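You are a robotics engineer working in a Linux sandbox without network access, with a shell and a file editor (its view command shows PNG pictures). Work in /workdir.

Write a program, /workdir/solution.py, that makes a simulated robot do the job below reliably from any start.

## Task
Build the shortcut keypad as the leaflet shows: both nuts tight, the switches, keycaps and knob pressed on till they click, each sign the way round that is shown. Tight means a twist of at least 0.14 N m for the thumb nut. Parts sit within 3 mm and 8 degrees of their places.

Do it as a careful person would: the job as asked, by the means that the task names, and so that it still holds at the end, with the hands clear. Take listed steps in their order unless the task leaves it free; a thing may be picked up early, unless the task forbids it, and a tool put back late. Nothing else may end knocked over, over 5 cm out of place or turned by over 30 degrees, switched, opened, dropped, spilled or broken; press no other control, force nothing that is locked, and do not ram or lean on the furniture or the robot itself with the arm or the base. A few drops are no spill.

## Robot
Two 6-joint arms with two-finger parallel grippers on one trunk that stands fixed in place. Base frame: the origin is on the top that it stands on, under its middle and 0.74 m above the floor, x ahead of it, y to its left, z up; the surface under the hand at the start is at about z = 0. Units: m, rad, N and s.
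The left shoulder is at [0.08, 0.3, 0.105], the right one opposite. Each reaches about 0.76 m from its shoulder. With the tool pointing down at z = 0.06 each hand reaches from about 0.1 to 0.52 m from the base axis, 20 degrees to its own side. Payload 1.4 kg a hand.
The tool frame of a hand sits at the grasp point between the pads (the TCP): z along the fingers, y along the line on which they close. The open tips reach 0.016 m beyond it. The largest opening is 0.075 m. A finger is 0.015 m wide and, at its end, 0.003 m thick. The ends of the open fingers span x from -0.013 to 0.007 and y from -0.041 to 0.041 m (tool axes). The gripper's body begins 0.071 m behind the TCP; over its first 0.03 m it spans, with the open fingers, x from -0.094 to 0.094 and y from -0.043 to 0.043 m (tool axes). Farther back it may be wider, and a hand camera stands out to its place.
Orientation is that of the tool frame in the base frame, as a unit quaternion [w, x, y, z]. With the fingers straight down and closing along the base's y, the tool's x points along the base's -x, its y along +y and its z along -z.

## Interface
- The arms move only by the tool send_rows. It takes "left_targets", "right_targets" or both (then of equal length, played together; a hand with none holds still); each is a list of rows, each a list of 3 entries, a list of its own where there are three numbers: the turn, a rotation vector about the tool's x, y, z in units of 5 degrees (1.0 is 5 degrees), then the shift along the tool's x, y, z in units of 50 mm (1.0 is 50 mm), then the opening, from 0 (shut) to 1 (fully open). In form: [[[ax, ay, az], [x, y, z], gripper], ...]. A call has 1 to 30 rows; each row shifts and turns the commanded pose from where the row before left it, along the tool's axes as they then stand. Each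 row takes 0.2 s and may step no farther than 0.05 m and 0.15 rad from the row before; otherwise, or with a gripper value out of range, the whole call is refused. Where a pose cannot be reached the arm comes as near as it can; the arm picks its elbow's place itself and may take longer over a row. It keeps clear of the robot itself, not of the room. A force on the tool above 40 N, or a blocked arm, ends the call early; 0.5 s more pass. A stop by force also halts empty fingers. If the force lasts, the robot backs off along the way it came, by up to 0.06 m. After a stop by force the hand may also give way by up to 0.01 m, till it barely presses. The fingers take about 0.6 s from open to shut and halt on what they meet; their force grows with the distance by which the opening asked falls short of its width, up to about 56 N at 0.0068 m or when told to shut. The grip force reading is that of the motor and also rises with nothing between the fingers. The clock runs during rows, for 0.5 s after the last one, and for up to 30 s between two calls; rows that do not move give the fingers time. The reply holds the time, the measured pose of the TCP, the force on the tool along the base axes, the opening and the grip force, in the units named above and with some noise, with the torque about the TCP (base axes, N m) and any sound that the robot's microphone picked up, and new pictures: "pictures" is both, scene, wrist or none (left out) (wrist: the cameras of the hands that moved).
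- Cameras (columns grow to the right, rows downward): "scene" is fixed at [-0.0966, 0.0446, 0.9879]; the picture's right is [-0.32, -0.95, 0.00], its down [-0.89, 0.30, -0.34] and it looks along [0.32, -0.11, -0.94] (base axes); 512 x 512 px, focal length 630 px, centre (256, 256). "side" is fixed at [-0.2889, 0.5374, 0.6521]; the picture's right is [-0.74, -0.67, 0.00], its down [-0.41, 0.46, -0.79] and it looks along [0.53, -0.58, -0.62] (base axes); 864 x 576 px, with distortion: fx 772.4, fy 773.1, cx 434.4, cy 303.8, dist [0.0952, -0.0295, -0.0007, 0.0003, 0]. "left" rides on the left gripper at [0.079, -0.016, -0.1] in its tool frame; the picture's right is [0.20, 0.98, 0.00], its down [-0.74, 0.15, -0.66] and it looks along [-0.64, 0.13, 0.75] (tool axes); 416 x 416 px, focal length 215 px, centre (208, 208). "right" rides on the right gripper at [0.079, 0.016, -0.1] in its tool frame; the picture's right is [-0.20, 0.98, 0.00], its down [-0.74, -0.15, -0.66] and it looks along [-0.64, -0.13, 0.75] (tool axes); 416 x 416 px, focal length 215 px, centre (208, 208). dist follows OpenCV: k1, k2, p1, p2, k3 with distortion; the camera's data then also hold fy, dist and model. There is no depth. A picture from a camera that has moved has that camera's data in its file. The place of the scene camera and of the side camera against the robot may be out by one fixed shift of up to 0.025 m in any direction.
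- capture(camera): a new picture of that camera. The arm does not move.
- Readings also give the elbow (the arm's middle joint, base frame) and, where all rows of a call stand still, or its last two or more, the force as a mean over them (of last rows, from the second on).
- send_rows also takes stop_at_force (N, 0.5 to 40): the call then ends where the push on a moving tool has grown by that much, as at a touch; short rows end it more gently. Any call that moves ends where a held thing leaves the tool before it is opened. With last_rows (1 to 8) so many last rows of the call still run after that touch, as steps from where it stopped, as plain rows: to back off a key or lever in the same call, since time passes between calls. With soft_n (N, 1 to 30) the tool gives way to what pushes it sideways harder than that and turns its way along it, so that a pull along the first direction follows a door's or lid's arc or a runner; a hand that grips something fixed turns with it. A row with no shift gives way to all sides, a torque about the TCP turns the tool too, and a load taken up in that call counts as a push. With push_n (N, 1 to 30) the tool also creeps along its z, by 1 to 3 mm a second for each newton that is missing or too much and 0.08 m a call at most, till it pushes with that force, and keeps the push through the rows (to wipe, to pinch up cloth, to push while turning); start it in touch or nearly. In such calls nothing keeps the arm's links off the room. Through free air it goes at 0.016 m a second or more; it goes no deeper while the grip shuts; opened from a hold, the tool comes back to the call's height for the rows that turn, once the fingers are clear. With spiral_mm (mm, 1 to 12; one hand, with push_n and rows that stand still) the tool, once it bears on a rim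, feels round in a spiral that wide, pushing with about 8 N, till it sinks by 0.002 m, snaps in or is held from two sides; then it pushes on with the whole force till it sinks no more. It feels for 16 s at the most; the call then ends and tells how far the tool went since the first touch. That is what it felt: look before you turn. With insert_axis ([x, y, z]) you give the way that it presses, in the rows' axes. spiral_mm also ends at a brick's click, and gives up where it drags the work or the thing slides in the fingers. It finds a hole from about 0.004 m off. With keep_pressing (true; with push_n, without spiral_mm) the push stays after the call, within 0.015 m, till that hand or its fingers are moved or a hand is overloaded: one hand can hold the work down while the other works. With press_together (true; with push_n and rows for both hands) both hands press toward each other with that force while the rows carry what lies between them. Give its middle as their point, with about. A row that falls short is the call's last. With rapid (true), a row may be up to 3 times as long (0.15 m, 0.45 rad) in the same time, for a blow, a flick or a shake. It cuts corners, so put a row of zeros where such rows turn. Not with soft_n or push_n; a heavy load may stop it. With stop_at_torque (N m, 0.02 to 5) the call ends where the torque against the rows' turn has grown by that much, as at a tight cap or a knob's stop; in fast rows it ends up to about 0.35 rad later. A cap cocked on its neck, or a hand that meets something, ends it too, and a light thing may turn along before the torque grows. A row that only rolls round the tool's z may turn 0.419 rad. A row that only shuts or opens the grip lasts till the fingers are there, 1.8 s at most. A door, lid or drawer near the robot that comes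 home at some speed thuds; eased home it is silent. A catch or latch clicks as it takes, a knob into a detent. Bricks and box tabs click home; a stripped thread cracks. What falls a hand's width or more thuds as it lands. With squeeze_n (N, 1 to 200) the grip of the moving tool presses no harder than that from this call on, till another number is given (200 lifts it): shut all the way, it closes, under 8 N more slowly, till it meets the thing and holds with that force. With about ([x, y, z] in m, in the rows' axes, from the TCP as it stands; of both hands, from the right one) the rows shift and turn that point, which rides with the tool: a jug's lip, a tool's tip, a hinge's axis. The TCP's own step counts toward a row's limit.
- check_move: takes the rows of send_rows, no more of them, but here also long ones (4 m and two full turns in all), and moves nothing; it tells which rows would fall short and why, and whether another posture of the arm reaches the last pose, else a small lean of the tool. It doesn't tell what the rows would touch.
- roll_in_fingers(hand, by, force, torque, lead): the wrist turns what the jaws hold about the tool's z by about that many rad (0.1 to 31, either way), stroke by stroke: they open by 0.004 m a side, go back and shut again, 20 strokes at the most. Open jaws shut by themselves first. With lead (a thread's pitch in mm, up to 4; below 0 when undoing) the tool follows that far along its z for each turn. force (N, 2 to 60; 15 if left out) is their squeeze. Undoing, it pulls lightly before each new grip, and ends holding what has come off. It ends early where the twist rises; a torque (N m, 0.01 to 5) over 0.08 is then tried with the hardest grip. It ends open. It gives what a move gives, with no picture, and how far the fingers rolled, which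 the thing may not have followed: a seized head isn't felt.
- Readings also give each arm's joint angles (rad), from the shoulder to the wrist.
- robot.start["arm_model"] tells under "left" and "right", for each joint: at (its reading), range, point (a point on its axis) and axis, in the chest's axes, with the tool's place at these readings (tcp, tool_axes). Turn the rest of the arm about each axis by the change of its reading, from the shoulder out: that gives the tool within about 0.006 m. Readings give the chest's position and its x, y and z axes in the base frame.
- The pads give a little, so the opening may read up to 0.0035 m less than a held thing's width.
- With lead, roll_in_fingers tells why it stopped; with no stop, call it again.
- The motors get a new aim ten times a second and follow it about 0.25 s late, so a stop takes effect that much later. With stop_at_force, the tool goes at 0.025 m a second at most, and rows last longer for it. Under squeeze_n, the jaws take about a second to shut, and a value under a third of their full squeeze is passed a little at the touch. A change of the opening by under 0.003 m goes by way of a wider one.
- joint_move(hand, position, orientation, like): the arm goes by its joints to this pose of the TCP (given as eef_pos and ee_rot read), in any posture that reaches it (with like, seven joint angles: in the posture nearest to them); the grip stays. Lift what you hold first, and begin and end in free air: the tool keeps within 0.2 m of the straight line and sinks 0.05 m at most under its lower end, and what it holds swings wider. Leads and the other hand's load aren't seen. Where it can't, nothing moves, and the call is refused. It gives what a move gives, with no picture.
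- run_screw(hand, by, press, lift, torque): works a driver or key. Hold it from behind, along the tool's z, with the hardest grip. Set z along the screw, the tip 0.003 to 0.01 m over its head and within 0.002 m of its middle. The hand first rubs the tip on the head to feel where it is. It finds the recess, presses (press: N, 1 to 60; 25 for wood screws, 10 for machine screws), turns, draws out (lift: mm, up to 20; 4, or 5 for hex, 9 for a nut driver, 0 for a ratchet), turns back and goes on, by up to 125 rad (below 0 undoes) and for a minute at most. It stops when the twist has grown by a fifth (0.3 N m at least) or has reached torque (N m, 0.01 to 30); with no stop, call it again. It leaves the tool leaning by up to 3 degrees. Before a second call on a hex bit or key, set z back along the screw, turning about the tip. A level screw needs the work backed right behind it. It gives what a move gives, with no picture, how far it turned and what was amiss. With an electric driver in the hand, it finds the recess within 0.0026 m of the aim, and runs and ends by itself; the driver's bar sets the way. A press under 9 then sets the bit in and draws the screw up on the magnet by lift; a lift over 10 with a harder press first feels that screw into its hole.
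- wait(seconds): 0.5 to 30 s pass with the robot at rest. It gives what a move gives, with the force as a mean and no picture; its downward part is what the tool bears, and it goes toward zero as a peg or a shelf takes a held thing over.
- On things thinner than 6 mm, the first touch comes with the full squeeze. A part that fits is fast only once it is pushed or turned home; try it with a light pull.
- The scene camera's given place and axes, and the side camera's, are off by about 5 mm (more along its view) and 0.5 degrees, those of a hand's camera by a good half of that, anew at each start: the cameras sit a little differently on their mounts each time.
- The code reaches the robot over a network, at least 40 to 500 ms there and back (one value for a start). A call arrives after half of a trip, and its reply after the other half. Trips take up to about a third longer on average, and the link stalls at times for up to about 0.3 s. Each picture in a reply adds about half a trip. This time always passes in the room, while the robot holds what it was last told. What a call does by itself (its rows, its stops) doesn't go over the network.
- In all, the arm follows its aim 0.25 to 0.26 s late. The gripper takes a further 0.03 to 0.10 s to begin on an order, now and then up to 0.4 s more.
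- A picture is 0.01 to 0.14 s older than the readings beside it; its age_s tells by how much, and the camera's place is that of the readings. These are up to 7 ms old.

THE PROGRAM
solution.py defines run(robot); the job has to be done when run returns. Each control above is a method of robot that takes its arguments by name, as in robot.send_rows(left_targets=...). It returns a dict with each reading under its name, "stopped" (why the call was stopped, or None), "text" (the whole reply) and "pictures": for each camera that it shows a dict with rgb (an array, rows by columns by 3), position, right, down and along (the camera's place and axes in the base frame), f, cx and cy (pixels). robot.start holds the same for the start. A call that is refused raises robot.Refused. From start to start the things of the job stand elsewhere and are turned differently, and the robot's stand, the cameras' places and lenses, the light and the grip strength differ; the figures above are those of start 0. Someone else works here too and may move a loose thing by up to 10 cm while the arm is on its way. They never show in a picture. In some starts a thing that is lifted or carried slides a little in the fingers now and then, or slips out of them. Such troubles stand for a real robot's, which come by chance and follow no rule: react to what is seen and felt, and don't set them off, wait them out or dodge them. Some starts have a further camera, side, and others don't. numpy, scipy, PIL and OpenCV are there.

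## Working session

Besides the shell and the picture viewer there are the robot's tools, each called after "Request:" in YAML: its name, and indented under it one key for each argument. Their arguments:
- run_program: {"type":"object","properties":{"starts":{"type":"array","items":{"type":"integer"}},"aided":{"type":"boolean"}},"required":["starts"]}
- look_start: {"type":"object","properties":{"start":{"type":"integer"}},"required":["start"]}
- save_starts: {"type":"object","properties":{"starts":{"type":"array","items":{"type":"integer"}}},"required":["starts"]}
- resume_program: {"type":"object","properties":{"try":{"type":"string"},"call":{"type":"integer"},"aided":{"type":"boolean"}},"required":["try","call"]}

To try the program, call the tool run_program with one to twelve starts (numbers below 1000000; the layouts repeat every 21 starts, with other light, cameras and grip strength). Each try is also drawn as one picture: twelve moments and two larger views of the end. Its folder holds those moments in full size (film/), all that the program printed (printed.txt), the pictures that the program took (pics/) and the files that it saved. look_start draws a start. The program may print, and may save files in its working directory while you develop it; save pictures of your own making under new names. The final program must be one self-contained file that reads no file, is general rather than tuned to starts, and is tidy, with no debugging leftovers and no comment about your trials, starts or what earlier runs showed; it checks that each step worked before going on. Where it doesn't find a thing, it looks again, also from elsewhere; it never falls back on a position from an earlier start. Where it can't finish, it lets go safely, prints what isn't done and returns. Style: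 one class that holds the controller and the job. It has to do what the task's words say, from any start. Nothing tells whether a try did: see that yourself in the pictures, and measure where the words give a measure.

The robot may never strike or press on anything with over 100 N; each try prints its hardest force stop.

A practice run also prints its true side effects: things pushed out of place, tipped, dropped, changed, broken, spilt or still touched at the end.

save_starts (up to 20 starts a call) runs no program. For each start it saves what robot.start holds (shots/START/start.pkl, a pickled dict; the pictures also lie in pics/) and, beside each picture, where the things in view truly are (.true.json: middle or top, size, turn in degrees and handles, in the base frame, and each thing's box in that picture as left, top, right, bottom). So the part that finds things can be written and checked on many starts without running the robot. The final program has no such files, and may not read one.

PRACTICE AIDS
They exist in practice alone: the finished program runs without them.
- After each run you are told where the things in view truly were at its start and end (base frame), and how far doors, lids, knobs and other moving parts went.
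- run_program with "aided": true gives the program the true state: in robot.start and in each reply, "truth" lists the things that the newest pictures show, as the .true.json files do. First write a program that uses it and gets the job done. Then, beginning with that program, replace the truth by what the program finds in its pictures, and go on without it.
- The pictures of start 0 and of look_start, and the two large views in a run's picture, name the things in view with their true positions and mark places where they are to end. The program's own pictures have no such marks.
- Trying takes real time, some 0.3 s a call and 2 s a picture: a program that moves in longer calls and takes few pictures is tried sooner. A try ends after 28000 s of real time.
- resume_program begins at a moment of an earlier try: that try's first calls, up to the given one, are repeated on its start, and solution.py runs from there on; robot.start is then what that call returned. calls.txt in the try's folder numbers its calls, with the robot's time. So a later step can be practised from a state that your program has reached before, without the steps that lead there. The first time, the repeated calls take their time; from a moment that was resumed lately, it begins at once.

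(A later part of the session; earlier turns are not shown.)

```bash
cd /workdir; cat src/00_head.py src/10_math.py src/15_shapes.py
```

```text
"""Builds the shortcut keypad with two soft arms and their hand cameras.

Lengths are in m and angles in rad, except in the tables of shapes, which are in mm.
A pose is a 4 x 4 matrix.  The keypad's frame lies on the table midway between its studs,
with x toward the knob and y away from the wooden strip.
"""
import itertools
import re
from collections import Counter

import cv2
import numpy as np
from numpy.linalg import inv, norm
from scipy.ndimage import maximum_filter
from scipy.optimize import linear_sum_assignment
from scipy.signal import fftconvolve
from scipy.spatial import ConvexHull, cKDTree
from scipy.spatial.transform import Rotation

MM = 1e-3
DEG = np.pi / 180
JOINTS = [0, 1, 3, 4, 5, 6]
FULL_GAP = 0.075
FLAT = [0, 0, 1, 0, 0, -1]
DOWN = np.diag([-1.0, 1.0, -1.0, 1.0])

# Friction: how far a joint trails its aim while it moves, and how far it may at rest.
SLIDE = np.array([4, 8.5, 7, 6, 6.5, 6]) * 1e-3
STICK = 2 * SLIDE
BACKLASH = np.array([2.2, 0, 0, 0, 0, 0]) * 1e-3
STIFFNESS = np.array([80, 80, 80, 10, 10, 10])
STRAIGHT_ELBOW = 0.68
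LINK_MASSES = np.array([0, 1.3, 1.2, 0.4, 0.4, 0.7])

# Errors of an arm, usual value and spread.  The rows: joint offsets, sag per N m of gravity,
# twist of the arm's foot, twist of the camera's mount.
USUAL_ERRORS = np.array([[0, 0, 24, 0, 0, 0], [0, 1.2, 0, 24, 35, 0],
                         [0, 0, 0, 0, -14, 0], [0, 0, 0, 0, 0, 0]]) * 1e-3
ERROR_SPREAD = np.array([[25, 20, 20, 55, 40, 35], [0, 1, 1.5, 6, 10, 0],
                         [8, 8, 6, 8, 8, 0], [0.4, 0.4, 0.4, 3, 3, 3]]) * 1e-3

# Joint angles of the views over the table; the same angles give the mirrored pose on the right.
SURVEY = [[-0.9, -0.4, 1.9, 1.4, 1.8, -1.7], [-0.1, -0.3, 1.9, 1.4, 1.9, -1.5],
          [0.9, 0.0, 1.8, 1.3, 2.0, -1.8], [1.1, -0.3, 1.9, 1.4, 1.7, -1.3],
          [0.9, 0.4, 1.2, 1.35, 1.6, 0.0], [0.6, -0.2, 1.9, 1.3, 1.3, 1.4],
          [0.5, -0.3, 2.0, 1.3, 1.1, 1.9], [0.3, -0.3, 2.0, 1.3, 1.3, 1.8],
          [-0.7, -0.3, 1.9, 1.0, 1.3, 1.8], [-0.9, 0.0, 1.8, 1.3, 1.1, 1.7],
          [-1.6, -0.3, 2.0, 1.3, 1.2, 1.5], [-1.3, -0.3, 1.8, 1.4, 1.3, 1.1]]
PARK = np.array([-0.9, -0.1, 1.7, 1.4, 1.57, 0.0])
# About where the left hand feels for the table.
SOUNDINGS = [(0.2, 0.14), (0.38, 0.12), (0.18, -0.1)]

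# Outlines of the left hand's fingers as its camera sees them: x, outward from the pad, z.
FINGERS = np.array([[[13.1, 15.9, -47.7], [9.7, 6.2, -17.2], [5.2, 3.1, 15.2],
                     [5.2, 0.3, 15.2], [-8.3, -0.1, 11.6], [-41.0, 0.8, -36.6]],
                    [[12.8, 13.4, -48.1], [9.5, 4.6, -16.4], [5.8, 2.9, 14.8],
                     [5.8, 0.1, 14.8], [-7.2, 0.4, 15.3], [-41.9, -0.5, -36.1]]]) * MM
# Cross sections of a finger from its tip up: z, least x, greatest x, thickness.
FINGER_SECTIONS = np.array([[15.2, -8, 5.5, 3], [-17, -29, 9.6, 5.5],
                            [-48, -46, 13, 15], [-68, -50, 16, 29]]) * MM
TIP = 15.2 * MM
PAD = -1.3 * MM
TIPS = np.array([[-1, 0, 0, PAD], [0, 1, 0, 0], [0, 0, -1, TIP], [0, 0, 0, 1]])
LOOKOUT = 52 * MM
LEAN = 9 * DEG
CRUISE = 0.085
OPENING = 15 * MM
HOVER = 35 * MM
GIVE = 0.1 * MM
TOUCH = 3.3
TIGHT = 0.27
FIRM = 40
LIGHT = 4
DIAGONALS = np.array([[1, 1], [-1, -1], [1, -1], [-1, 1]]) / np.sqrt(2)
ROLL = 72 * DEG


class Record:
    """A plain bundle of named values."""

    def __init__(self, **values):
        vars(self).update(values)


def turn(vector):
    """Rotation matrices of rotation vectors."""
    vector = np.asarray(vector, float)
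    angle = norm(vector, axis=-1)[..., None, None] + 1e-30
    skew = np.cross(np.eye(3), vector[..., None, :]) / angle
    return np.eye(3) + np.sin(angle) * skew + (1 - np.cos(angle)) * skew @ skew


def frame(rotation, position):
    """Poses of rotations and positions."""
    rotation, position = np.asarray(rotation, float), np.asarray(position, float)
    pose = np.zeros(np.broadcast_shapes(rotation.shape[:-2], position.shape[:-1]) + (4, 4))
    pose[..., :3, :3], pose[..., :3, 3], pose[..., 3, 3] = rotation, position, 1
    return pose


def twist(vector):
    """Poses of six numbers: a shift and a rotation vector."""
    vector = np.asarray(vector, float)
    return frame(turn(vector[..., 3:]), vector[..., :3])


def untwist(pose):
    return np.r_[pose[:3, 3], Rotation.from_matrix(pose[:3, :3]).as_rotvec()]


def level(x=0.0, y=0.0, z=0.0, yaw=0.0):
    """Poses that are only shifted and turned about z."""
    return twist(np.stack(np.broadcast_arrays(x, y, z, 0, 0, yaw), -1))


def heading(pose):
    return np.arctan2(pose[..., 1, 0], pose[..., 0, 0])


def wrap(angle):
    return (angle + np.pi) % (2 * np.pi) - np.pi


def levelled(pose):
    return level(*pose[:3, 3], heading(pose))


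def at_height(pose, z):
    return level(0, 0, z - pose[2, 3]) @ pose


def backed(tool, distance):
    """A pose of the tool, drawn back along its fingers."""
    return tool @ level(z=-distance)


def carry(pose, points):
    """The points of a frame, seen from outside it."""
    return points @ np.swapaxes(pose[..., :3, :3], -1, -2) + pose[..., None, :3, 3]


def unit(vectors):
    return vectors / (norm(vectors, axis=-1, keepdims=True) + 1e-12)


def span(half, step):
    """Even steps from -half to half."""
    return np.linspace(-half, half, 2 * round(half / step) + 1)


def grid(*ranges):
    """All combinations of the ranges' values, one row for each range."""
    return np.reshape(np.meshgrid(*ranges, indexing='ij'), (len(ranges), -1))


def edge_points(corners, counts):
    """Points spread along a line through the corners, each with the line's direction."""
    points = [a + np.outer((np.arange(n) + 1) / (n + 1), b - a)
              for a, b, n in zip(corners, corners[1:], counts)]
    return np.vstack(points), np.repeat(unit(np.diff(corners, axis=0)), counts, axis=0)


def correlate(image, kernel):
    return fftconvolve(image, kernel[::-1, ::-1].conj(), 'same').real


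def oblong(length, width, z=0.0, x=0.0, y=0.0, corner=0.0):
    """The corners of a rectangle, which may be cut off."""
    a, b = length / 2, width / 2
    half = [[a, corner - b], [a, b - corner], [a - corner, b], [corner - a, b]] if corner else [[a, -b], [a, b]]
    return np.array([[x + sign * u, y + sign * v, z] for sign in (1, -1) for u, v in half])


def circle(diameter, z=0.0, x=0.0, count=24):
    angles = np.arange(count) * 2 * np.pi / count
    return np.c_[x + diameter / 2 * np.cos(angles), diameter / 2 * np.sin(angles), np.full(count, z)]


def drawn(corners, step=1.5, facing=1):
    """The edges of a flat figure that faces up or down.  Each row holds a point, the edge's direction and two
    normals; the point shows where just one of these faces the camera."""
    corners = np.vstack([corners, corners[0]])
    points, tangents = edge_points(corners, np.ceil(norm(np.diff(corners, axis=0), axis=1) / step).astype(int))
    return np.c_[points * MM, tangents, np.tile([0, 0, facing, 0, 0, -1], (len(points), 1))]


def solid(*rings, step=1.5):
    """The edges of the convex body round these corners; each one shows only where it is on the outline."""
    hull, rows = ConvexHull(np.vstack(rings)), []
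    normals = hull.equations[:, :3]
    for face, corner in np.ndindex(hull.neighbors.shape):
        other, ends = hull.neighbors[face, corner], hull.points[np.delete(hull.simplices[face], corner)]
        if other > face and normals[face] @ normals[other] < 0.999:
            points, tangents = edge_points(ends, [int(np.ceil(norm(ends[1] - ends[0]) / step))])
            rows.append(np.c_[points * MM, tangents, np.tile(np.r_[normals[face], normals[other]], (len(points), 1))])
    return np.vstack(rows)


def sign(*halves, upright=False):
    """The edges of a keycap's sign, from one half of each of its figures."""
    figures = [np.array(half + [(x, -y) for x, y in half[::-1] if y]) for half in halves]
    return [drawn(np.c_[figure[:, ::-1] if upright else figure, [10.2] * len(figure)], 1.2) for figure in figures]


def part(name, kind, *colours, x=0.0, marks=()):
    """A part, with x as its place along the keypad.  Its frame lies in the middle of its underside."""
    forms = [Record(kind=kind, shape=np.vstack([*kind.edges, *marks])),
             *(Record(kind=lying, shape=np.vstack(lying.edges)) for lying in kind.tumbled)]
    return Record(name=name, colours=np.array(colours), x=x * MM, forms=forms, **vars(forms[0]),
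                  pose=None, origin=None, slot=None, done=False, upset=False, vague=False, turned=0.0, tried=[])


def likeness(colours, wanted):
    """How like one of the wanted colours these are, from 0 to 1.  Light changes much but the hue, and that too
    where it overexposes the picture."""
    colours, best = np.float32(colours).clip(0), np.inf
    hues = np.complex64(np.exp(2j * np.pi / 3 * np.arange(3)))
    chroma, shade = colours @ hues, np.log(colours.mean(-1) + 20)
    for colour, gain in itertools.product(wanted, (1, 1.3, 1.65)):
        exposed = np.minimum(gain * colour, 255)
        own = exposed @ hues
        change = (chroma - own) * np.exp(-1j * np.angle(own))
        best = np.minimum(best, (change.real / (20 + 0.6 * abs(own))) ** 2 + (change.imag / (18 + 0.12 * abs(own))) ** 2
                          + ((shade - np.log(exposed.mean() + 20)) / 0.85) ** 2 + (np.log(gain) / 0.8) ** 2)
    return 1 / (1 + best ** 2)


def kind(size, turns, edges, patch=None, force=3, dip=0.0, upright=True, **lengths):
    """What parts of a kind share.  So many turns leave it the same, and its patch has the part's colour.

    handle, width: where along it the fingers hold it, and how far apart.
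    floor, tips: how far above its underside the fingers come down beside it, and where they grip.
    entry, seat: the height of its underside where it first meets the keypad, and where it ends.
    lead, dip: where along it that first meeting is, and by what angle that end is lowered for it.
    lever: how far from there a wrong turn matters.
    """
    low, high = np.array(size).T * MM
    patch = np.array(patch or size).T * MM
    lengths = dict.fromkeys(['handle', 'floor', 'entry', 'seat', 'lead', 'lever'], 0) | lengths
    return Record(middle=(low + high) / 2, half=(high - low) / 2, top=high[2], turns=turns, edges=edges,
                  patch=Record(middle=patch.mean(0), half=(patch[1] - patch[0]) / 2), long=high[0] > 0.1,
                  force=force, dip=dip, upright=upright, tumbled=[],
                  **{name: length * MM for name, length in lengths.items()})


def tumbled(upright, angle, *edges):
    """The kind that a part belongs to when it has rolled over by so many degrees, with its top toward x."""
    shape = np.vstack(edges).reshape(-1, 4, 3)
    flat = abs(shape[:, 2:, 2]).min(1) == 1
    shape = shape @ turn([0, angle * DEG, 0]).T
    shape[flat, 3] = [0, 0, -1]
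    low, high = shape[:, 0].min(0), shape[:, 0].max(0)
    shape[:, 0] -= [(low[0] + high[0]) / 2, 0, low[2]]
    turns = 1 if angle < 180 else upright.turns and 4
    return kind(block(*(high - low) / MM), turns, [shape.reshape(-1, 12)], upright=False,
                width=upright.width / MM, tips=1.5)


def block(length, width, height):
    return [(-length / 2, length / 2), (-width / 2, width / 2), (0, height)]


SLOTS = [-60, -36, -12, 12, 36, 60]
STUDS = [-95, 95]
BASE = kind([(-113, 113), (-45, 29), (0, 12)], 1,
            [solid(oblong(222, 72, 3, y=-8), oblong(224.7, 74, 12.7, y=-8), step=6),
             drawn(np.array([[-112, -31, 13.2], [112, -31, 13.2]]), 12),
             *(solid(circle(13, 14.5, x, 16), circle(13, 18, x, 16), step=2) for x in STUDS),
             *(solid(circle(5.2, 19, x, 12), circle(5.2, 36.2, x, 12)) for x in STUDS)],
            patch=[(-113, 113), (-44, -31), (0, 12)])
BOARD = kind(block(210, 44, 2), 1,
             [solid(oblong(209.8, 43.8, 0), oblong(209.8, 43.8, 2), step=5),
              *(drawn(oblong(4.5, 2.8, 2, x, 13), 2.5) for x in SLOTS),
              *(drawn(oblong(2.8, 2.8, 2, x)) for x in SLOTS[:5]),
              solid(oblong(11.3, 11.3, 2, SLOTS[5]), oblong(11.3, 11.3, 8.8, SLOTS[5]), step=2),
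              solid(circle(6, 9, SLOTS[5], 12), circle(6, 18, SLOTS[5], 12), step=2),
              *(drawn(circle(13, 3.5, x, 16), 4) for x in STUDS)],
             handle=SLOTS[5], width=11.3, tips=3, floor=2, entry=37, seat=18, force=5,
             lead=STUDS[1], dip=1.5 * DEG, lever=50)
PLATE = kind(block(214, 48, 4), 2,
             [drawn(oblong(214, 48, 4, corner=2), 5),
              *(drawn(oblong(14.2, 14.2, 4, x), 4) for x in SLOTS),
              *(drawn(circle(5.8, 4, x, 8), 4) for x in STUDS)],
             width=48, tips=-4, entry=37, seat=21, force=6, lever=107)
NUT = kind(block(21, 21, 13), 0,
           [solid(circle(21.5, 3.3), circle(21.5, 12.8), step=3), drawn(circle(5.4, 12.8, 0, 8), 4)],
           width=21.5, tips=4, entry=37, seat=29.7)
SWITCH = kind(block(15, 15, 16), 4,
              [solid(oblong(13.4, 13.4), oblong(15.8, 15.8, 8.5), oblong(12.3, 12.3, 12), step=2)],
              width=15.5, tips=6.2, entry=25, seat=19.7, force=11, lever=7.5)
CAP = kind(block(17.5, 17.5, 11), 1,
           [solid(oblong(18.5, 18.5, corner=1), oblong(15.5, 15.5, 10, corner=1), step=2)],
           width=18, tips=3, entry=35.3, seat=31.5, force=4, lever=9)
KNOB = kind(block(21, 21, 17), 0, [solid(circle(21.2), circle(21, 15.8), step=3)],
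            width=21, tips=5, entry=36, seat=26, force=12)
HUB = [solid(circle(12, 0.3, count=16), circle(12, 3.5, count=16), step=3), drawn(circle(5.4, count=8), 4, -1)]
NUT.tumbled = [tumbled(NUT, angle, *NUT.edges, *HUB) for angle in (90, 180)]
HOUSINGS = [solid(oblong(13.6, 13.6), oblong(13.6, 13.6, 5.3), step=3.5),
            solid(oblong(15.6, 15.6, 5.3), oblong(15.2, 15.2, 9), oblong(12.3, 12.3, 12), step=3),
            solid(oblong(3.4, 3.4, 12.5), oblong(3.4, 3.4, 15.4), step=3.5)]
SWITCH.tumbled = [tumbled(SWITCH, angle, *HOUSINGS) for angle in (78, 90, 122)]
SOCKET = [solid(oblong(18.2, 18.2, corner=1), oblong(15.3, 15.3, 10, corner=1)), drawn(oblong(4.6, 4.6), facing=-1)]
CAP.tumbled = [tumbled(CAP, angle, *SOCKET) for angle in (100, 180)]
KNOB.tumbled = [tumbled(KNOB, angle, *KNOB.edges, drawn(circle(6.4, count=12), 3, -1)) for angle in (90, 180)]
MAST = solid(circle(100, 0, count=32), circle(100, 42, count=32), step=5)


def leaflet():
    """The parts in the order in which they are put together.  The middle switch is the first of the switches,
    as it sets the plate right for the others."""
    brass = (122, 102, 33), (230, 200, 105)
    return [part('base', BASE, (160, 118, 88)),
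            part('board', BOARD, (66, 136, 86)),
            part('plate', PLATE, (190, 198, 205)),
            part('first nut', NUT, *brass, x=STUDS[0]),
            part('second nut', NUT, *brass, x=STUDS[1]),
            part('yellow switch', SWITCH, (218, 196, 58), x=SLOTS[2]),
            part('blue switch', SWITCH, (52, 101, 180), x=SLOTS[1]),
            part('red switch', SWITCH, (173, 57, 52), x=SLOTS[0]),
            part('green switch', SWITCH, (55, 126, 70), x=SLOTS[3]),
            part('brown switch', SWITCH, (115, 83, 61), x=SLOTS[4]),
            part('teal keycap', CAP, (70, 156, 155), x=SLOTS[0],
                 marks=sign([(-4.2, 3.7), (-2.2, 3.7)], [(-2.6, 0), (3.9, 3.9)])),
            part('orange keycap', CAP, (233, 141, 60), x=SLOTS[1], marks=sign([(-2.5, 3.4), (3.9, 0)])),
            part('purple keycap', CAP, (135, 105, 186), x=SLOTS[2],
                 marks=sign([(-5.1, 3.8), (0.2, 0)], [(-0.4, 3.8), (5.2, 0)])),
            part('pink keycap', CAP, (236, 164, 194), x=SLOTS[3],
                 marks=sign([(-3.8, 1.5), (-1.2, 1.5), (2.8, 4.2)])),
            part('cream keycap', CAP, (210, 210, 196), x=SLOTS[4],
                 marks=sign([(-3.7, 4.2), (-2.3, 4.2)], [(-0.6, 4.1), (4.2, 0)], upright=True)),
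            part('knob', KNOB, (34, 36, 40), x=SLOTS[5])]
```

```bash
cd /workdir; cat src/20_arm.py src/30_camera.py
```

```text
class Stuck(Exception):
    """The job cannot go on."""


class Mishap(Exception):
    """A step went wrong and may be tried again."""


class KeypadBuilder:
    """The controller of both arms, and the job."""

    def __init__(self, robot):
        self.robot = robot
        self.reply = robot.start
        self.arms = [self.make_arm('left', 1), self.make_arm('right', -1)]
        self.sounds = []
        self.clicks = 0
        self.sprung = 0
        self.views = []
        self.busy = None
        self.forget_parts()

    def forget_parts(self):
        self.things = leaflet()
        self.base, self.board, self.plate = self.things[:3]
        self.nuts = self.things[3:5]
        self.base.slot, self.base.done = np.eye(4), True
        self.fixtures = []
        self.clutter = cKDTree(np.empty((0, 2)))
        self.table = (0.26, 0.0), (0.32, 0.7)
        self.rear = level(0.6)

    def note(self, *what): pass  # DEV

    # ------------------------------------------------------------------ kinematics

    def make_arm(self, name, side):
        start = self.robot.start
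        model, picture = start['arm_model'][name], start['pictures'][name]
        chest = np.array([0, 0, start['chest position'][2]])
        home, limits = np.array(model['at'])[JOINTS], np.array(model['range'])[JOINTS]
        limits[2, 0] = STRAIGHT_ELBOW
        tool_axes = Rotation.from_matrix(np.array(model['tool_axes']).T).as_matrix()
        camera_axes = np.c_[picture['right'], picture['down'], picture['along']]
        camera = frame(Rotation.from_matrix(camera_axes).as_matrix(), picture['position'])
        tcp = frame(tool_axes, model['tcp'] + chest)
        lens = np.array([[picture['f'], 0, picture['cx'] - 0.5],
                         [0, picture['f'], picture['cy'] - 0.5], [0, 0, 1]])
        return Record(name=name, side=side, home=home, limits=limits,
                      points=np.array(model['point'])[JOINTS] + chest,
                      axes=unit(np.array(model['axis'])[JOINTS]), tcp=tcp, lens=lens,
                      mount=inv(tcp) @ camera, errors=USUAL_ERRORS.copy(), motor=home.copy(),
                      link=home.copy(), aim=home.copy(), opening=1.0, gap=FULL_GAP, load=None, hold=None,
                      touches=np.empty((0, 6)))

    @staticmethod
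    def chain(arm, joints):
        """The tool's pose as the motors tell it, with each joint's axis and a point on it."""
        spins = turn(arm.axes * (joints - arm.home)[..., None])
        steps = frame(spins, arm.points - (spins @ arm.points[..., None])[..., 0])
        poses = np.stack(list(itertools.accumulate(np.moveaxis(steps, -3, 0), np.matmul)), -3)
        axes = (poses[..., :3, :3] @ arm.axes[..., None])[..., 0]
        points = (poses[..., :3, :3] @ arm.points[..., None])[..., 0] + poses[..., :3, 3]
        return poses[..., 5, :, :] @ arm.tcp, axes, points

    def jacobian(self, arm, joints, offset=np.eye(4)):
        tcp, axes, points = self.chain(arm, joints)
        shifts = np.cross(axes, (tcp @ offset)[..., None, :3, 3] - points)
        return np.swapaxes(np.concatenate([shifts, axes], -1), -1, -2)

    def tool(self, arm, joints=None, errors=None):
        """The tool's true pose: the joints are off, and they sag under the links' weight."""
        joints = arm.link if joints is None else joints
        offset, sag, foot, _ = np.moveaxis(arm.errors if errors is None else errors, -2, 0)
        tcp, axes, points = self.chain(arm, joints)
        middles = points.copy()
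        middles[..., 1:3, :] = (points[..., 1:3, :] + points[..., 2:4, :]) / 2
        middles[..., 5, :] = (tcp @ [-0.04, 0, -0.12, 1])[..., :3]
        beyond = np.triu(np.tile(LINK_MASSES, (6, 1)))
        levers = beyond @ middles - beyond.sum(1)[:, None] * points
        torques = (axes * np.cross(levers, [0, 0, -9.81])).sum(-1)
        return twist(foot) @ self.chain(arm, joints + offset + sag * torques)[0]

    def solve(self, arm, goal, margin=0.03):
        """The joints that truly put the tool at the goals, and which goals they reach."""
        wrist = goal @ [-0.044, 0, -0.166, 1]
        bearing = np.arctan2(wrist[..., 1] - arm.points[0, 1], wrist[..., 0] - arm.points[0, 0])
        roll = wrap(np.arctan2(-goal[..., 0, 1], goal[..., 1, 1]) - bearing)
        joints = np.stack(np.broadcast_arrays(-bearing * arm.side, 0.3, 1.6, 1.2, 1.57, roll * arm.side), -1)
        for _ in range(12):
            pose = self.tool(arm, joints)
            skew = np.cross(pose[..., :3, :3], goal[..., :3, :3], axis=-2).sum(-1) / 2
            error = np.concatenate([(goal - pose)[..., :3, 3], skew], -1)
            if abs(error).max(initial=0) < 1e-5:
                break
            jacobian = self.jacobian(arm, joints)
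            flipped = np.swapaxes(jacobian, -1, -2)
            step = np.linalg.solve(flipped @ jacobian + 1e-6 * np.eye(6), flipped @ error[..., None])[..., 0]
            joints = joints + step / np.maximum(1, abs(step).max(-1, keepdims=True) / 0.5)
        inside = (joints > arm.limits[:, 0] + margin) & (joints < arm.limits[:, 1] - margin)
        return joints, inside.all(-1) & (abs(error).max(-1) < 2e-4)

    @staticmethod
    def within(arm, joints):
        return np.clip(joints, *(arm.limits + [0.01, -0.01]).T)

    # ------------------------------------------------------------------ motion

    def read_joints(self, arm):
        """The joint readings, made finer by the reading of the tool's pose."""
        joints = np.array(self.reply[arm.name + '_joint angles'])[JOINTS]
        w, x, y, z = self.reply[arm.name + '_ee_rot']
        pose = self.chain(arm, joints)[0]
        error = np.r_[self.reply[arm.name + '_eef_pos'] - pose[:3, 3],
                      (Rotation.from_quat([x, y, z, w]) * Rotation.from_matrix(pose[:3, :3].T)).as_rotvec()]
        weights = 1 / np.repeat([5e-5, 6e-4], 3)
        system = self.jacobian(arm, joints) * weights[:, None]
        return joints + np.linalg.solve(system.T @ system + np.eye(6) / 5e-4 ** 2, system.T @ (error * weights))

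    def steps(self, arm, path):
        """The tool's shift and turn from each joint aim to the next."""
        poses = self.chain(arm, np.array(path))[0]
        return np.array([untwist(step) for step in inv(poses[:-1]) @ poses[1:]]).reshape(-1, 2, 3)

    def command(self, control, arm, path, **options):
        """Hands joint aims to a control as rows, and counts the clicks of parts that latch or spring out."""
        rows = [[(spin / (5 * DEG)).tolist(), (shift / 0.05).tolist(), arm.opening]
                for shift, spin in self.steps(arm, [arm.aim, *path])]
        try:
            reply = control(**{arm.name + '_targets': rows}, **options)
        except self.robot.Refused as refusal:
            raise Mishap('the robot refused a move: %s' % refusal) from None
        heard = re.findall(r'\w+', reply.get('heard') or '')
        self.sounds += heard
        self.clicks += heard.count('snap') - heard.count('pop')
        self.sprung += heard.count('pop')
        return reply

    def send(self, arm, path, free=True, look=False, **options):
        """Plays joint aims, one a row, and notes where the arm has got to."""
        longest = np.array([0.046, 0.142]) * (3 if options.get('rapid') else 1)
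        path = self.within(arm, path)
        for _ in range(3):
            counts = (norm(self.steps(arm, [arm.aim, *path]), axis=2) / longest).max(1)
            path = [aim for start, goal, count in zip([arm.aim, *path], path, counts)
                    for aim in np.linspace(start, goal, int(count) + 2)[1:]]
        if len(path) + look > 30:
            self.send(arm, path[:24], free, **options)
            return self.send(arm, path[24:], free, look, **options)
        self.reply = self.command(self.robot.send_rows, arm, path + path[-1:] * look,
                                  pictures='wrist' if look else 'none', **options)
        motor = self.read_joints(arm)
        arm.motor, arm.aim = motor, motor + self.lag(arm, path, motor, free)
        arm.link = np.clip(arm.link, motor - BACKLASH, motor + BACKLASH)
        arm.gap = self.reply[arm.name + '_finger_gap']
        if arm.load and arm.gap < arm.load.kind.width - 5 * MM:
            raise Mishap('the %s slipped out of the fingers' % arm.load.name)
        if self.reply['stopped'] and 'stop_at_torque' not in options:
            raise Mishap('the %s arm was stopped: %s' % (arm.name, self.reply['stopped']))
        self.note('short?', [value for key, value in self.reply.items() if 'out of reach' in key])
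        return self.make_view(arm) if look else None

    def push(self, arm):
        return self.reply[arm.name + '_wrist_force'][2]

    def fell_short(self):
        return any('out of reach' in key for key in self.reply)

    def lag(self, arm, path, motor, free):
        """How far the robot's aim lies from its joints after a path.  Rows are only steps, so errors would add up;
        but in free air nothing else than friction holds a joint back."""
        lag = path[-1] - motor
        if self.reply['stopped']:
            return 0 * lag
        if self.fell_short():
            return lag.clip(-SLIDE, SLIDE)
        if not free or abs(self.push(arm)) > 3:
            return lag
        joints, stretch = arm.motor, 0
        for aim in path:
            step = joints.clip(aim - SLIDE, aim + SLIDE) - joints
            joints, stretch = joints + step, np.where(step * stretch < 0, step, stretch + step)
        return (lag + 0.25 * (abs(stretch) > 0.012) * (np.sign(stretch) * SLIDE - lag)).clip(-STICK, STICK)

    def route(self, arm, stops, pace=1.0):
        """Aims on straight lines in joint space, the last beyond the goal by what friction will take."""
        last = stops[-1] - ([arm.link] + list(stops))[-2]
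        stops, path = [arm.aim, *stops[:-1], stops[-1] + np.tanh(last / 0.01) * (SLIDE + BACKLASH)], []
        for start, goal in zip(stops, stops[1:]):
            count = 20 * (norm(self.steps(arm, np.linspace(start, goal, 21)), axis=2) / [0.04, 0.135]).max()
            path += [*np.linspace(start, goal, int(count / pace) + 2)[1:], goal]
        return path[:-1]

    def glide(self, arm, joints, pace=1.0, **options):
        return self.send(arm, self.route(arm, [joints], pace), rapid=pace > 1, **options)

    def move(self, arm, pose, **options):
        return self.glide(arm, self.above(arm, pose)[0], **options)

    def above(self, arm, pose, rise=0.0):
        """The joints for poses raised by so much; where wrist or elbow would end its range, the tool tips outward."""
        pose = level(0, 0, rise) @ pose
        across = unit(np.cross(pose[..., :3, 3] - arm.points[0], [0, 0, 1]))
        joints, reached = self.solve(arm, pose)
        for _ in range(6):
            excess = np.maximum(joints[..., 3:4] - arm.limits[3, 1] + 0.05,
                                0.4 * (STRAIGHT_ELBOW + 0.05 - joints[..., 2:3])).clip(0, 0.3)
            if excess.max() < 0.015:
                break
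            pose = frame(turn(across * excess) @ pose[..., :3, :3], pose[..., :3, 3])
            joints, reached = self.solve(arm, pose)
        return self.within(arm, joints), reached

    def grip(self, arm, gap, **options):
        arm.opening = float(np.clip(gap / FULL_GAP, 0, 1))
        return self.send(arm, [arm.aim], free=False, **options)

    def landing(self, arm, offset, height, joints=None):
        """The joints that bring a frame on the tool to a height by the shoulder alone."""
        joints = (arm.link if joints is None else joints).copy()
        for _ in range(3):
            joints[1] += (height - (self.tool(arm, joints) @ offset)[2, 3]) / self.jacobian(arm, joints, offset)[2, 1]
        return joints

    def hover(self, arm, offset, goal, rise, **options):
        """Goes to where the shoulder alone has to sink by so much to bring a frame on the tool to the goal."""
        joints = self.above(arm, goal @ inv(offset))[0]
        return self.glide(arm, self.landing(arm, offset, goal[2, 3] + rise, joints), **options)

    def trim(self, arm, goal, tolerance, band, offset=np.eye(4), rise=0.0, lever=0.0):
        """Nudges single joints past their friction till a frame on the tool is at a goal, or would sink onto it
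        from a rise.  The height has to be right within a band, and a turn about z counts by how far it moves
        the end of the lever."""
        for _ in range(10):
            joints = self.landing(arm, offset, goal[2, 3]) if rise else arm.link
            pose, jacobian = self.tool(arm, joints) @ offset, self.jacobian(arm, joints, offset)
            error = np.r_[(goal - pose)[:3, 3], 0, 0, wrap(heading(goal) - heading(pose))]
            askew = abs(error[5]) * lever > 2 * tolerance
            step, used = np.zeros(6), [0, 1, 2] + [5] * bool(askew)
            if askew or norm(error[:2]) > tolerance or abs(error[2]) > band:
                step[used] = np.linalg.solve(jacobian[np.ix_(used, used)], error[used])
                step[:3] *= abs(step[:3]) * norm(jacobian[:3, :3].T / [tolerance, tolerance, band], axis=1) > 0.7
            if rise:
                lift = self.landing(arm, offset, goal[2, 3] + rise, arm.link + step * [1, 0, 1, 1, 1, 1])[1] - arm.link[1]
                step[1] = lift * (abs(lift * jacobian[2, 1]) > band)
            way, lag = np.sign(step), arm.aim - arm.motor
            self.note('  trim', error[[0, 1, 2, 5]] / MM, step / MM, lag / MM)
            if not step.any() or (way * lag > 2.2 * STICK).any():
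                break
            slack = way * (arm.link - arm.motor) + BACKLASH
            nudge = np.maximum(way * lag + np.maximum(0.6 * abs(step), 0.3 * SLIDE), SLIDE + slack + abs(step))
            self.send(arm, [arm.motor + np.where(step, way * nudge, lag * [1, 0.3, 0.3, 0.3, 0.3, 0.3])], free=False)

    def sink(self, arm, offset, height, force=0.0):
        """Takes a frame on the tool to a height, and so far beyond that it would push with a force.  Only the
        shoulder moves, so that friction keeps the other joints as they are."""
        height -= force * (self.jacobian(arm, arm.link, offset)[2, 1] ** 2 / STIFFNESS[1] + 0.45 * MM)
        start = arm.motor + (arm.aim - arm.motor) * [0.6, 1, 0, 0.3, 0.3, 0.3]
        end, shoulder = start.copy(), self.landing(arm, offset, height)[1]
        end[1] = shoulder + SLIDE[1] * np.sign(shoulder - arm.link[1])
        count = int(abs(height - (self.tool(arm) @ offset)[2, 3]) / (3.5 * MM)) + 2
        self.send(arm, np.linspace(start, end, count), free=False)

    def descend(self, arm, offset, height, past):
        """Sinks till a frame on the tool bears on what it should meet at a height, or is so far past it, or
        something clicks; gives how far past it has got."""
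        heard = len(self.sounds)
        for force in np.arange(4, 20, 2.5):
            self.sink(arm, offset, height, force)
            push = self.push(arm)
            sunk = height - (self.tool(arm) @ offset)[2, 3] - GIVE * push
< truncated lines 274-280 >
... force."""
        joints = self.above(arm, pose)[0]
        torques = [*aside, -force] @ self.jacobian(arm, joints)[:3]
        return self.glide(arm, joints + torques * (1 / STIFFNESS + arm.errors[1]), pace, free=False, **options)

    # ------------------------------------------------------------------ pictures

    def make_view(self, arm):
        view = Record(arm=arm, image=np.asarray(self.reply['pictures'][arm.name]['rgb'], np.float32),
                      joints=arm.link.copy(), gap=arm.gap)
        self.place_view(view)
        return view

    def place_view(self, view):
        """Works out where a picture was taken from, and which of its pixels the gripper leaves free."""
        arm = view.arm
        view.tool = self.tool(arm, view.joints)
        view.camera = view.tool @ twist(arm.errors[3]) @ arm.mount
        view.free = np.zeros(view.image.shape[:2], np.uint8)
        view.free[3:int(0.69 * len(view.free)), 3:-3] = 1
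        for side, pair in itertools.product((-1, 1), zip(FINGER_SECTIONS, FINGER_SECTIONS[1:])):
            corners = [[x, side * (view.gap / 2 + y), z] for z, low, high, thick in pair
                       for x in (low - MM, high + MM) for y in (-0.6 * MM, thick + MM)]
            self.cover(view, carry(view.tool, np.array(corners) + [0, 0, MM]))

    @staticmethod
    def project(view, points):
        seen = carry(inv(view.camera), points) @ view.arm.lens.T
        return seen[..., :2] / np.maximum(seen[..., 2:], 1e-3)

    def cover(self, view, points):
        hull = cv2.convexHull(self.project(view, points).clip(-2000, 2000).astype(np.float32))
        cv2.fillConvexPoly(view.free, hull.round().astype(np.int32), 0)

    @staticmethod
    def flatten(view, plane, size, pixel):
        """The picture as if seen from straight above a plane (rows along y), and each pixel's worth."""
        width, height = size
        to_plane = np.array([[pixel, 0, -pixel * (width - 1) / 2], [0, pixel, -pixel * (height - 1) / 2],
                             [0, 0, 0], [0, 0, 1]])
        to_camera = (inv(view.camera) @ plane @ to_plane)[:3]
        warp = view.arm.lens @ to_camera
        image = cv2.warpPerspective(view.image, warp, size, flags=cv2.WARP_INVERSE_MAP | cv2.INTER_CUBIC)
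        free = cv2.warpPerspective(view.free, warp, size, flags=cv2.WARP_INVERSE_MAP | cv2.INTER_NEAREST)
        columns, rows = np.arange(width, dtype=np.float32), np.arange(height, dtype=np.float32)[:, None]
        x, y, z = (a * columns + b * rows + c for a, b, c in to_camera.astype(np.float32))
        distance = np.sqrt(x * x + y * y + z * z)
        above = (inv(plane) @ view.camera)[2, 3]
        return image, free * (z > 0) * (distance < 0.45) * np.float32(above * 0.25 ** 2) / distance ** 3

    def find_edges(self, view, points, tangents, reach):
        """For points of a model: how far off the best edge lies, along which normal, and how clear it is."""
        pixels = self.project(view, points)
        along = unit(self.project(view, points + 1e-4 * tangents) - pixels)
        normals = np.c_[along[:, 1], -along[:, 0]]
        offsets = np.arange(-reach - 1, reach + 1.01, 0.25)
        grid = pixels[:, None] + normals[:, None] * offsets[:, None]
        profile = sum(cv2.remap(view.image, (grid + shift * along[:, None]).astype(np.float32), None,
                                cv2.INTER_CUBIC) for shift in (-0.8, 0, 0.8)) / 3
        slope, offsets = norm(profile[:, 4:] - profile[:, :-4], axis=2), offsets[3:-3]
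        before, middle, after = slope[:, :-2], slope[:, 1:-1], slope[:, 2:]
        merit = (middle >= before) * (middle > after) * np.sqrt(middle) * np.exp(-0.5 * (offsets / reach) ** 2)
        best = np.arange(len(points)), merit.argmax(1)
        fraction = (before - after)[best] / np.minimum((before - 2 * middle + after)[best], -1e-6) / 2
        weight = (merit[best] > 0) * middle[best] / (middle[best] + 10)
        return offsets[best[1]] + 0.25 * fraction.clip(-1, 1), normals, weight

    def visible(self, view, shape, poses):
        """The pixels of a shape's edge points at these poses, and which of them the camera can see."""
        pixels = self.project(view, carry(poses, shape[:, :3])).clip(0, len(view.free) - 1)
        column, row = np.moveaxis(pixels.round().astype(int), -1, 0)
        sight = (inv(poses) @ view.camera)[..., None, :3, 3] - shape[:, :3]
        outline = (sight * shape[:, 6:9]).sum(-1) * (sight * shape[:, 9:]).sum(-1) < 0
        return pixels, outline & (view.free[row, column] > 0)

    def score(self, views, shape, poses, blur=1.0):
        """How well a shape's edges lie on the pictures' edges at each of the poses, from 0 to 1."""
        total, count = 0.0, 0.05 * len(shape)
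        for view in views:
            smooth = cv2.GaussianBlur(view.image, (0, 0), blur) * blur
            pixels, seen = self.visible(view, shape, poses)
            along = unit(self.project(view, carry(poses, shape[:, :3] + 1e-4 * shape[:, 3:6])) - pixels)
            down, right = (cv2.remap(slope, pixels.astype(np.float32), None, cv2.INTER_LINEAR)
                           for slope in np.gradient(smooth, axis=(0, 1)))
            across = norm(right * along[..., 1:] - down * along[..., :1], axis=-1)
            aslant = norm(right * along[..., :1] + down * along[..., 1:], axis=-1)
            total = total + (seen * np.sqrt(across / (across + 2 * aslant + 4))).sum(-1)
            count = count + seen.sum(-1)
        return (total / count) ** 2

    def search(self, views, shape, poses, spread, blur=1.0):
        """Fits a shape from the best of many rough poses; gives the pose and its score."""
        scores = np.concatenate([self.score(views, shape, part, blur)
                                 for part in np.array_split(poses, len(poses) // 2000 + 1)])
        fits = np.array([self.track(views, shape, poses[i], spread, (3, 2, 1.5, 1.5)) for i in np.argsort(-scores)[:3]])
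        scores = self.score(views, shape, fits, 0.7)
        return fits[scores.argmax()], scores.max()

    def track(self, views, shape, pose, spread, reaches):
        """Fits a shape's edges to the pictures.  The spread (mm and degrees, in the shape's frame) says how
        far the pose may be off."""
        spread = np.asarray(spread) * np.repeat([MM, DEG], 3)
        change = np.zeros(6)
        for reach in reaches:
            slopes, offsets, weights, now = [], [], [], pose @ twist(change * spread)
            for view in views:
                seen = self.visible(view, shape, now)[1]
                if seen.sum() < 4:
                    continue
                offset, normals, weight = self.find_edges(
                    view, carry(now, shape[seen, :3]), shape[seen, 3:6] @ now[:3, :3].T, reach)
                nudged = pose @ twist((change + 1e-3 * np.eye(7, 6, -1)) * spread)
                moved = (self.project(view, carry(nudged, shape[seen, :3])) * normals).sum(-1)
                slopes.append((moved[1:] - moved[0]).T / 1e-3)
                offsets.append(offset)
                weights.append(weight)
            if not slopes:
                return pose
            slope, offset, weight = np.vstack(slopes), np.concatenate(offsets), np.concatenate(weights)
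            step, scale = np.zeros(6), 0.25 * reach
            for _ in range(4):
                trust = weight / (scale ** 2 + (offset - slope @ step) ** 2)
                step = np.linalg.solve(slope.T @ (slope * trust[:, None]) + np.eye(6),
                                       slope.T @ (trust * offset) - change)
            change = change + step
        return pose @ twist(change * spread)

    # ------------------------------------------------------------------ calibration

    def calibrate_mount(self, arm):
        """Finds the camera's place on the hand from the open fingers, which all its pictures have in common."""
        views = [view for view in self.views if view.arm is arm]
        still = Record(arm=arm, image=np.median([view.image for view in views], 0), camera=arm.mount,
                       free=np.ones_like(views[0].free))
        edges = [edge_points((corners + [0, FULL_GAP / 2, 0]) * [1, side * arm.side, 1], [10, 8, 2, 3, 14])
                 for side, corners in zip((-1, 1), FINGERS)]
        points, tangents = (np.vstack(part) for part in zip(*edges))
        seen = inv(arm.mount)
        shape = np.c_[carry(seen, points), tangents @ seen[:3, :3].T, np.tile(FLAT, (len(points), 1))]
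        shifts = level(*grid(span(4.5, 0.75), span(4.5, 0.75), span(12, 1.5)) * MM)
        pose = self.search([still], shape, arm.mount @ shifts, [1, 1, 3, 0.2, 0.2, 0.2], 1.5)[0]
        arm.mount = arm.mount @ inv(pose) @ arm.mount
        for view in views:
            self.place_view(view)

    def match_features(self):
        """Pairs of rays from two pictures that point at the same bit of the table or of what lies on it."""
        sift = cv2.SIFT_create(600, contrastThreshold=0.008)
        found, matches = [], []
        for view in self.views:
            middle = view.camera[:2, 3] + 0.1 * view.camera[:2, 2]
            image, worth = self.flatten(view, level(*middle), (560, 560), MM)
            grey = cv2.cvtColor(image, cv2.COLOR_RGB2GRAY).clip(0, 255).astype(np.uint8)
            mask = cv2.erode((worth > 0.2).astype(np.uint8), np.ones((15, 15)), borderValue=0)
            keys = list({key.pt: key for key in sift.detect(grey, mask) if key.size < 16}.values())
            for key in keys:
                key.angle = 0
            keys, looks = sift.compute(grey, keys)
            if len(keys) > 2:
                places = middle + (np.array([key.pt for key in keys]) - 279.75) * MM
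                rays = carry(inv(view.camera), np.c_[places, np.zeros(len(keys))])
                found.append((view, places, rays, np.sqrt(looks / looks.sum(1, keepdims=True))))
        for (a, (_, places, rays, looks)), (b, other) in itertools.combinations(enumerate(found), 2):
            unlike = np.sqrt(np.maximum(2 - 2 * looks @ other[3].T, 0))
            unlike[abs(places[:, None] - other[1]).max(2) > 0.06] = 0.75
            partner, (best, second) = unlike.argmin(1), np.partition(unlike, 1, axis=1).T[:2]
            mutual = unlike.argmin(0)[partner] == np.arange(len(partner))
            for i in np.flatnonzero(mutual & (best < 0.8 * second) & (best < 0.5)):
                matches.append(((a, b), (rays[i], other[2][partner[i]])))
        return [entry[0] for entry in found], *(np.array(part) for part in zip(*matches))

    def calibrate_arms(self):
        """Fits both arms' errors so that matched rays meet, the lowest on the table, and that the fingertips are
        on the table where they have felt it; gives the share of the rays that meet."""
        views, pairs, rays = self.match_features()
        spread = np.array([ERROR_SPREAD] * 2)
        basis = np.diag(spread.ravel())[spread.ravel() > 0].reshape(-1, *spread.shape)
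        state = np.zeros(len(basis))
        for scale in np.array([20, 16, 12, 8, 5, 3, 2, 1.5, 1, 1, 0.7, 0.7, 0.5, 0.5]) * MM:
            nudged = state + 1e-4 * np.eye(len(state) + 1, len(state), -1)
            errors = USUAL_ERRORS + np.tensordot(nudged, basis, 1)
            cameras, tips = np.zeros((len(errors), len(views), 4, 4)), np.zeros((len(errors), 0))
            for arm, own in zip(self.arms, np.moveaxis(errors[:, None], 2, 0)):
                index = [i for i, view in enumerate(views) if view.arm is arm]
                joints = np.array([views[i].joints for i in index])
                cameras[:, index] = self.tool(arm, joints, own) @ twist(own[..., 3, :]) @ arm.mount
                tips = np.hstack([tips, (self.tool(arm, arm.touches, own) @ TIPS)[..., 2, 3]])
            directions = np.einsum('...ij,...j', cameras[:, :, :3, :3][:, pairs], rays)
            slants, eyes = directions[..., :2] / directions[..., 2:], cameras[:, :, :3, 3][:, pairs]
            hits = eyes[..., :2] - slants * eyes[..., 2:]
            apart, parallax = hits[:, :, 0] - hits[:, :, 1], unit(slants[:, :, 0] - slants[:, :, 1])
            sunk = (apart * parallax).sum(-1)
            aside = apart[..., 0] * parallax[..., 1] - apart[..., 1] * parallax[..., 0]
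            height = -sunk[0] / (norm(slants[0, :, 0] - slants[0, :, 1], axis=1) + 1e-9)
            meet = (abs(height - 0.01) < 0.025 + 5 * scale) / (1 + (aside[0] / scale) ** 2) ** 2
            cells = np.unique((hits[0, :, 0] // 0.02).clip(-99, 99) @ [1000, 1], return_inverse=True)[1]
            meet = meet / (1 + np.bincount(cells, meet)[cells] / 15)
            low = meet / (1 + (sunk[0] / (scale * np.where(sunk[0] > 0, 4, 1))) ** 2) ** 2
            weight = np.r_[low, meet, np.full(tips.shape[1], 5)] / max(scale / 2, 0.5 * MM) ** 2
            misses = np.hstack([sunk, aside, tips + 5 * GIVE])
            slope = (misses[1:] - misses[0]).T / 1e-4
            state = state - np.linalg.solve(slope.T @ (slope * weight[:, None]) + np.eye(len(state)),
                                            slope.T @ (weight * misses[0]) + state)
        for arm, own in zip(self.arms, USUAL_ERRORS + np.tensordot(state, basis, 1)):
            arm.errors = own
        return np.mean(abs(aside[0]) < MM)

    def calibrate(self):
        """Works out the arms' errors from the survey; gives whether its pictures then agree."""
        agreeing = self.calibrate_arms()
        for view in self.views:
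            self.place_view(view)
        self.note('agreeing', agreeing)
        return agreeing > 0.25

    def survey(self):
        """Takes pictures of the table with both hands, and calibrates the arms on them."""
        for aside in (0, 0.1, -0.1):
            self.views = []
            for arm in self.arms:
                self.views.append(self.send(arm, [arm.aim], look=True))
                self.glide(arm, PARK)
            for arm in self.arms:
                for joints in np.array(SURVEY) - [aside, 0, 0, 0, 0, aside]:
                    self.views.append(self.glide(arm, joints, look=True))
                self.glide(arm, PARK)
                self.calibrate_mount(arm)
            self.calibrate()
            if self.calibrate():
                return
        raise Stuck('the pictures of the table do not agree with each other')

    def feel_table(self):
        """Touches the open table near each arm and far from it, as the pictures show little of its height."""
        probe = Record(kind=KNOB)
        for arm, (x, y) in itertools.product(self.arms, SOUNDINGS):
            spot = self.easiest(arm, probe, self.free_spots(probe, (x, y * arm.side))[:12], TIPS)
            if spot is not None:
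                arm.opening = 0.0
                self.travel(arm, self.above(arm, spot @ inv(TIPS), 16 * MM)[0])
                if -7 * MM < self.descend(arm, TIPS, 0, 15 * MM) < 15 * MM and self.push(arm) > TOUCH:
                    arm.touches = np.vstack([arm.touches, arm.link])
                self.withdraw(arm)
        self.calibrate()
```

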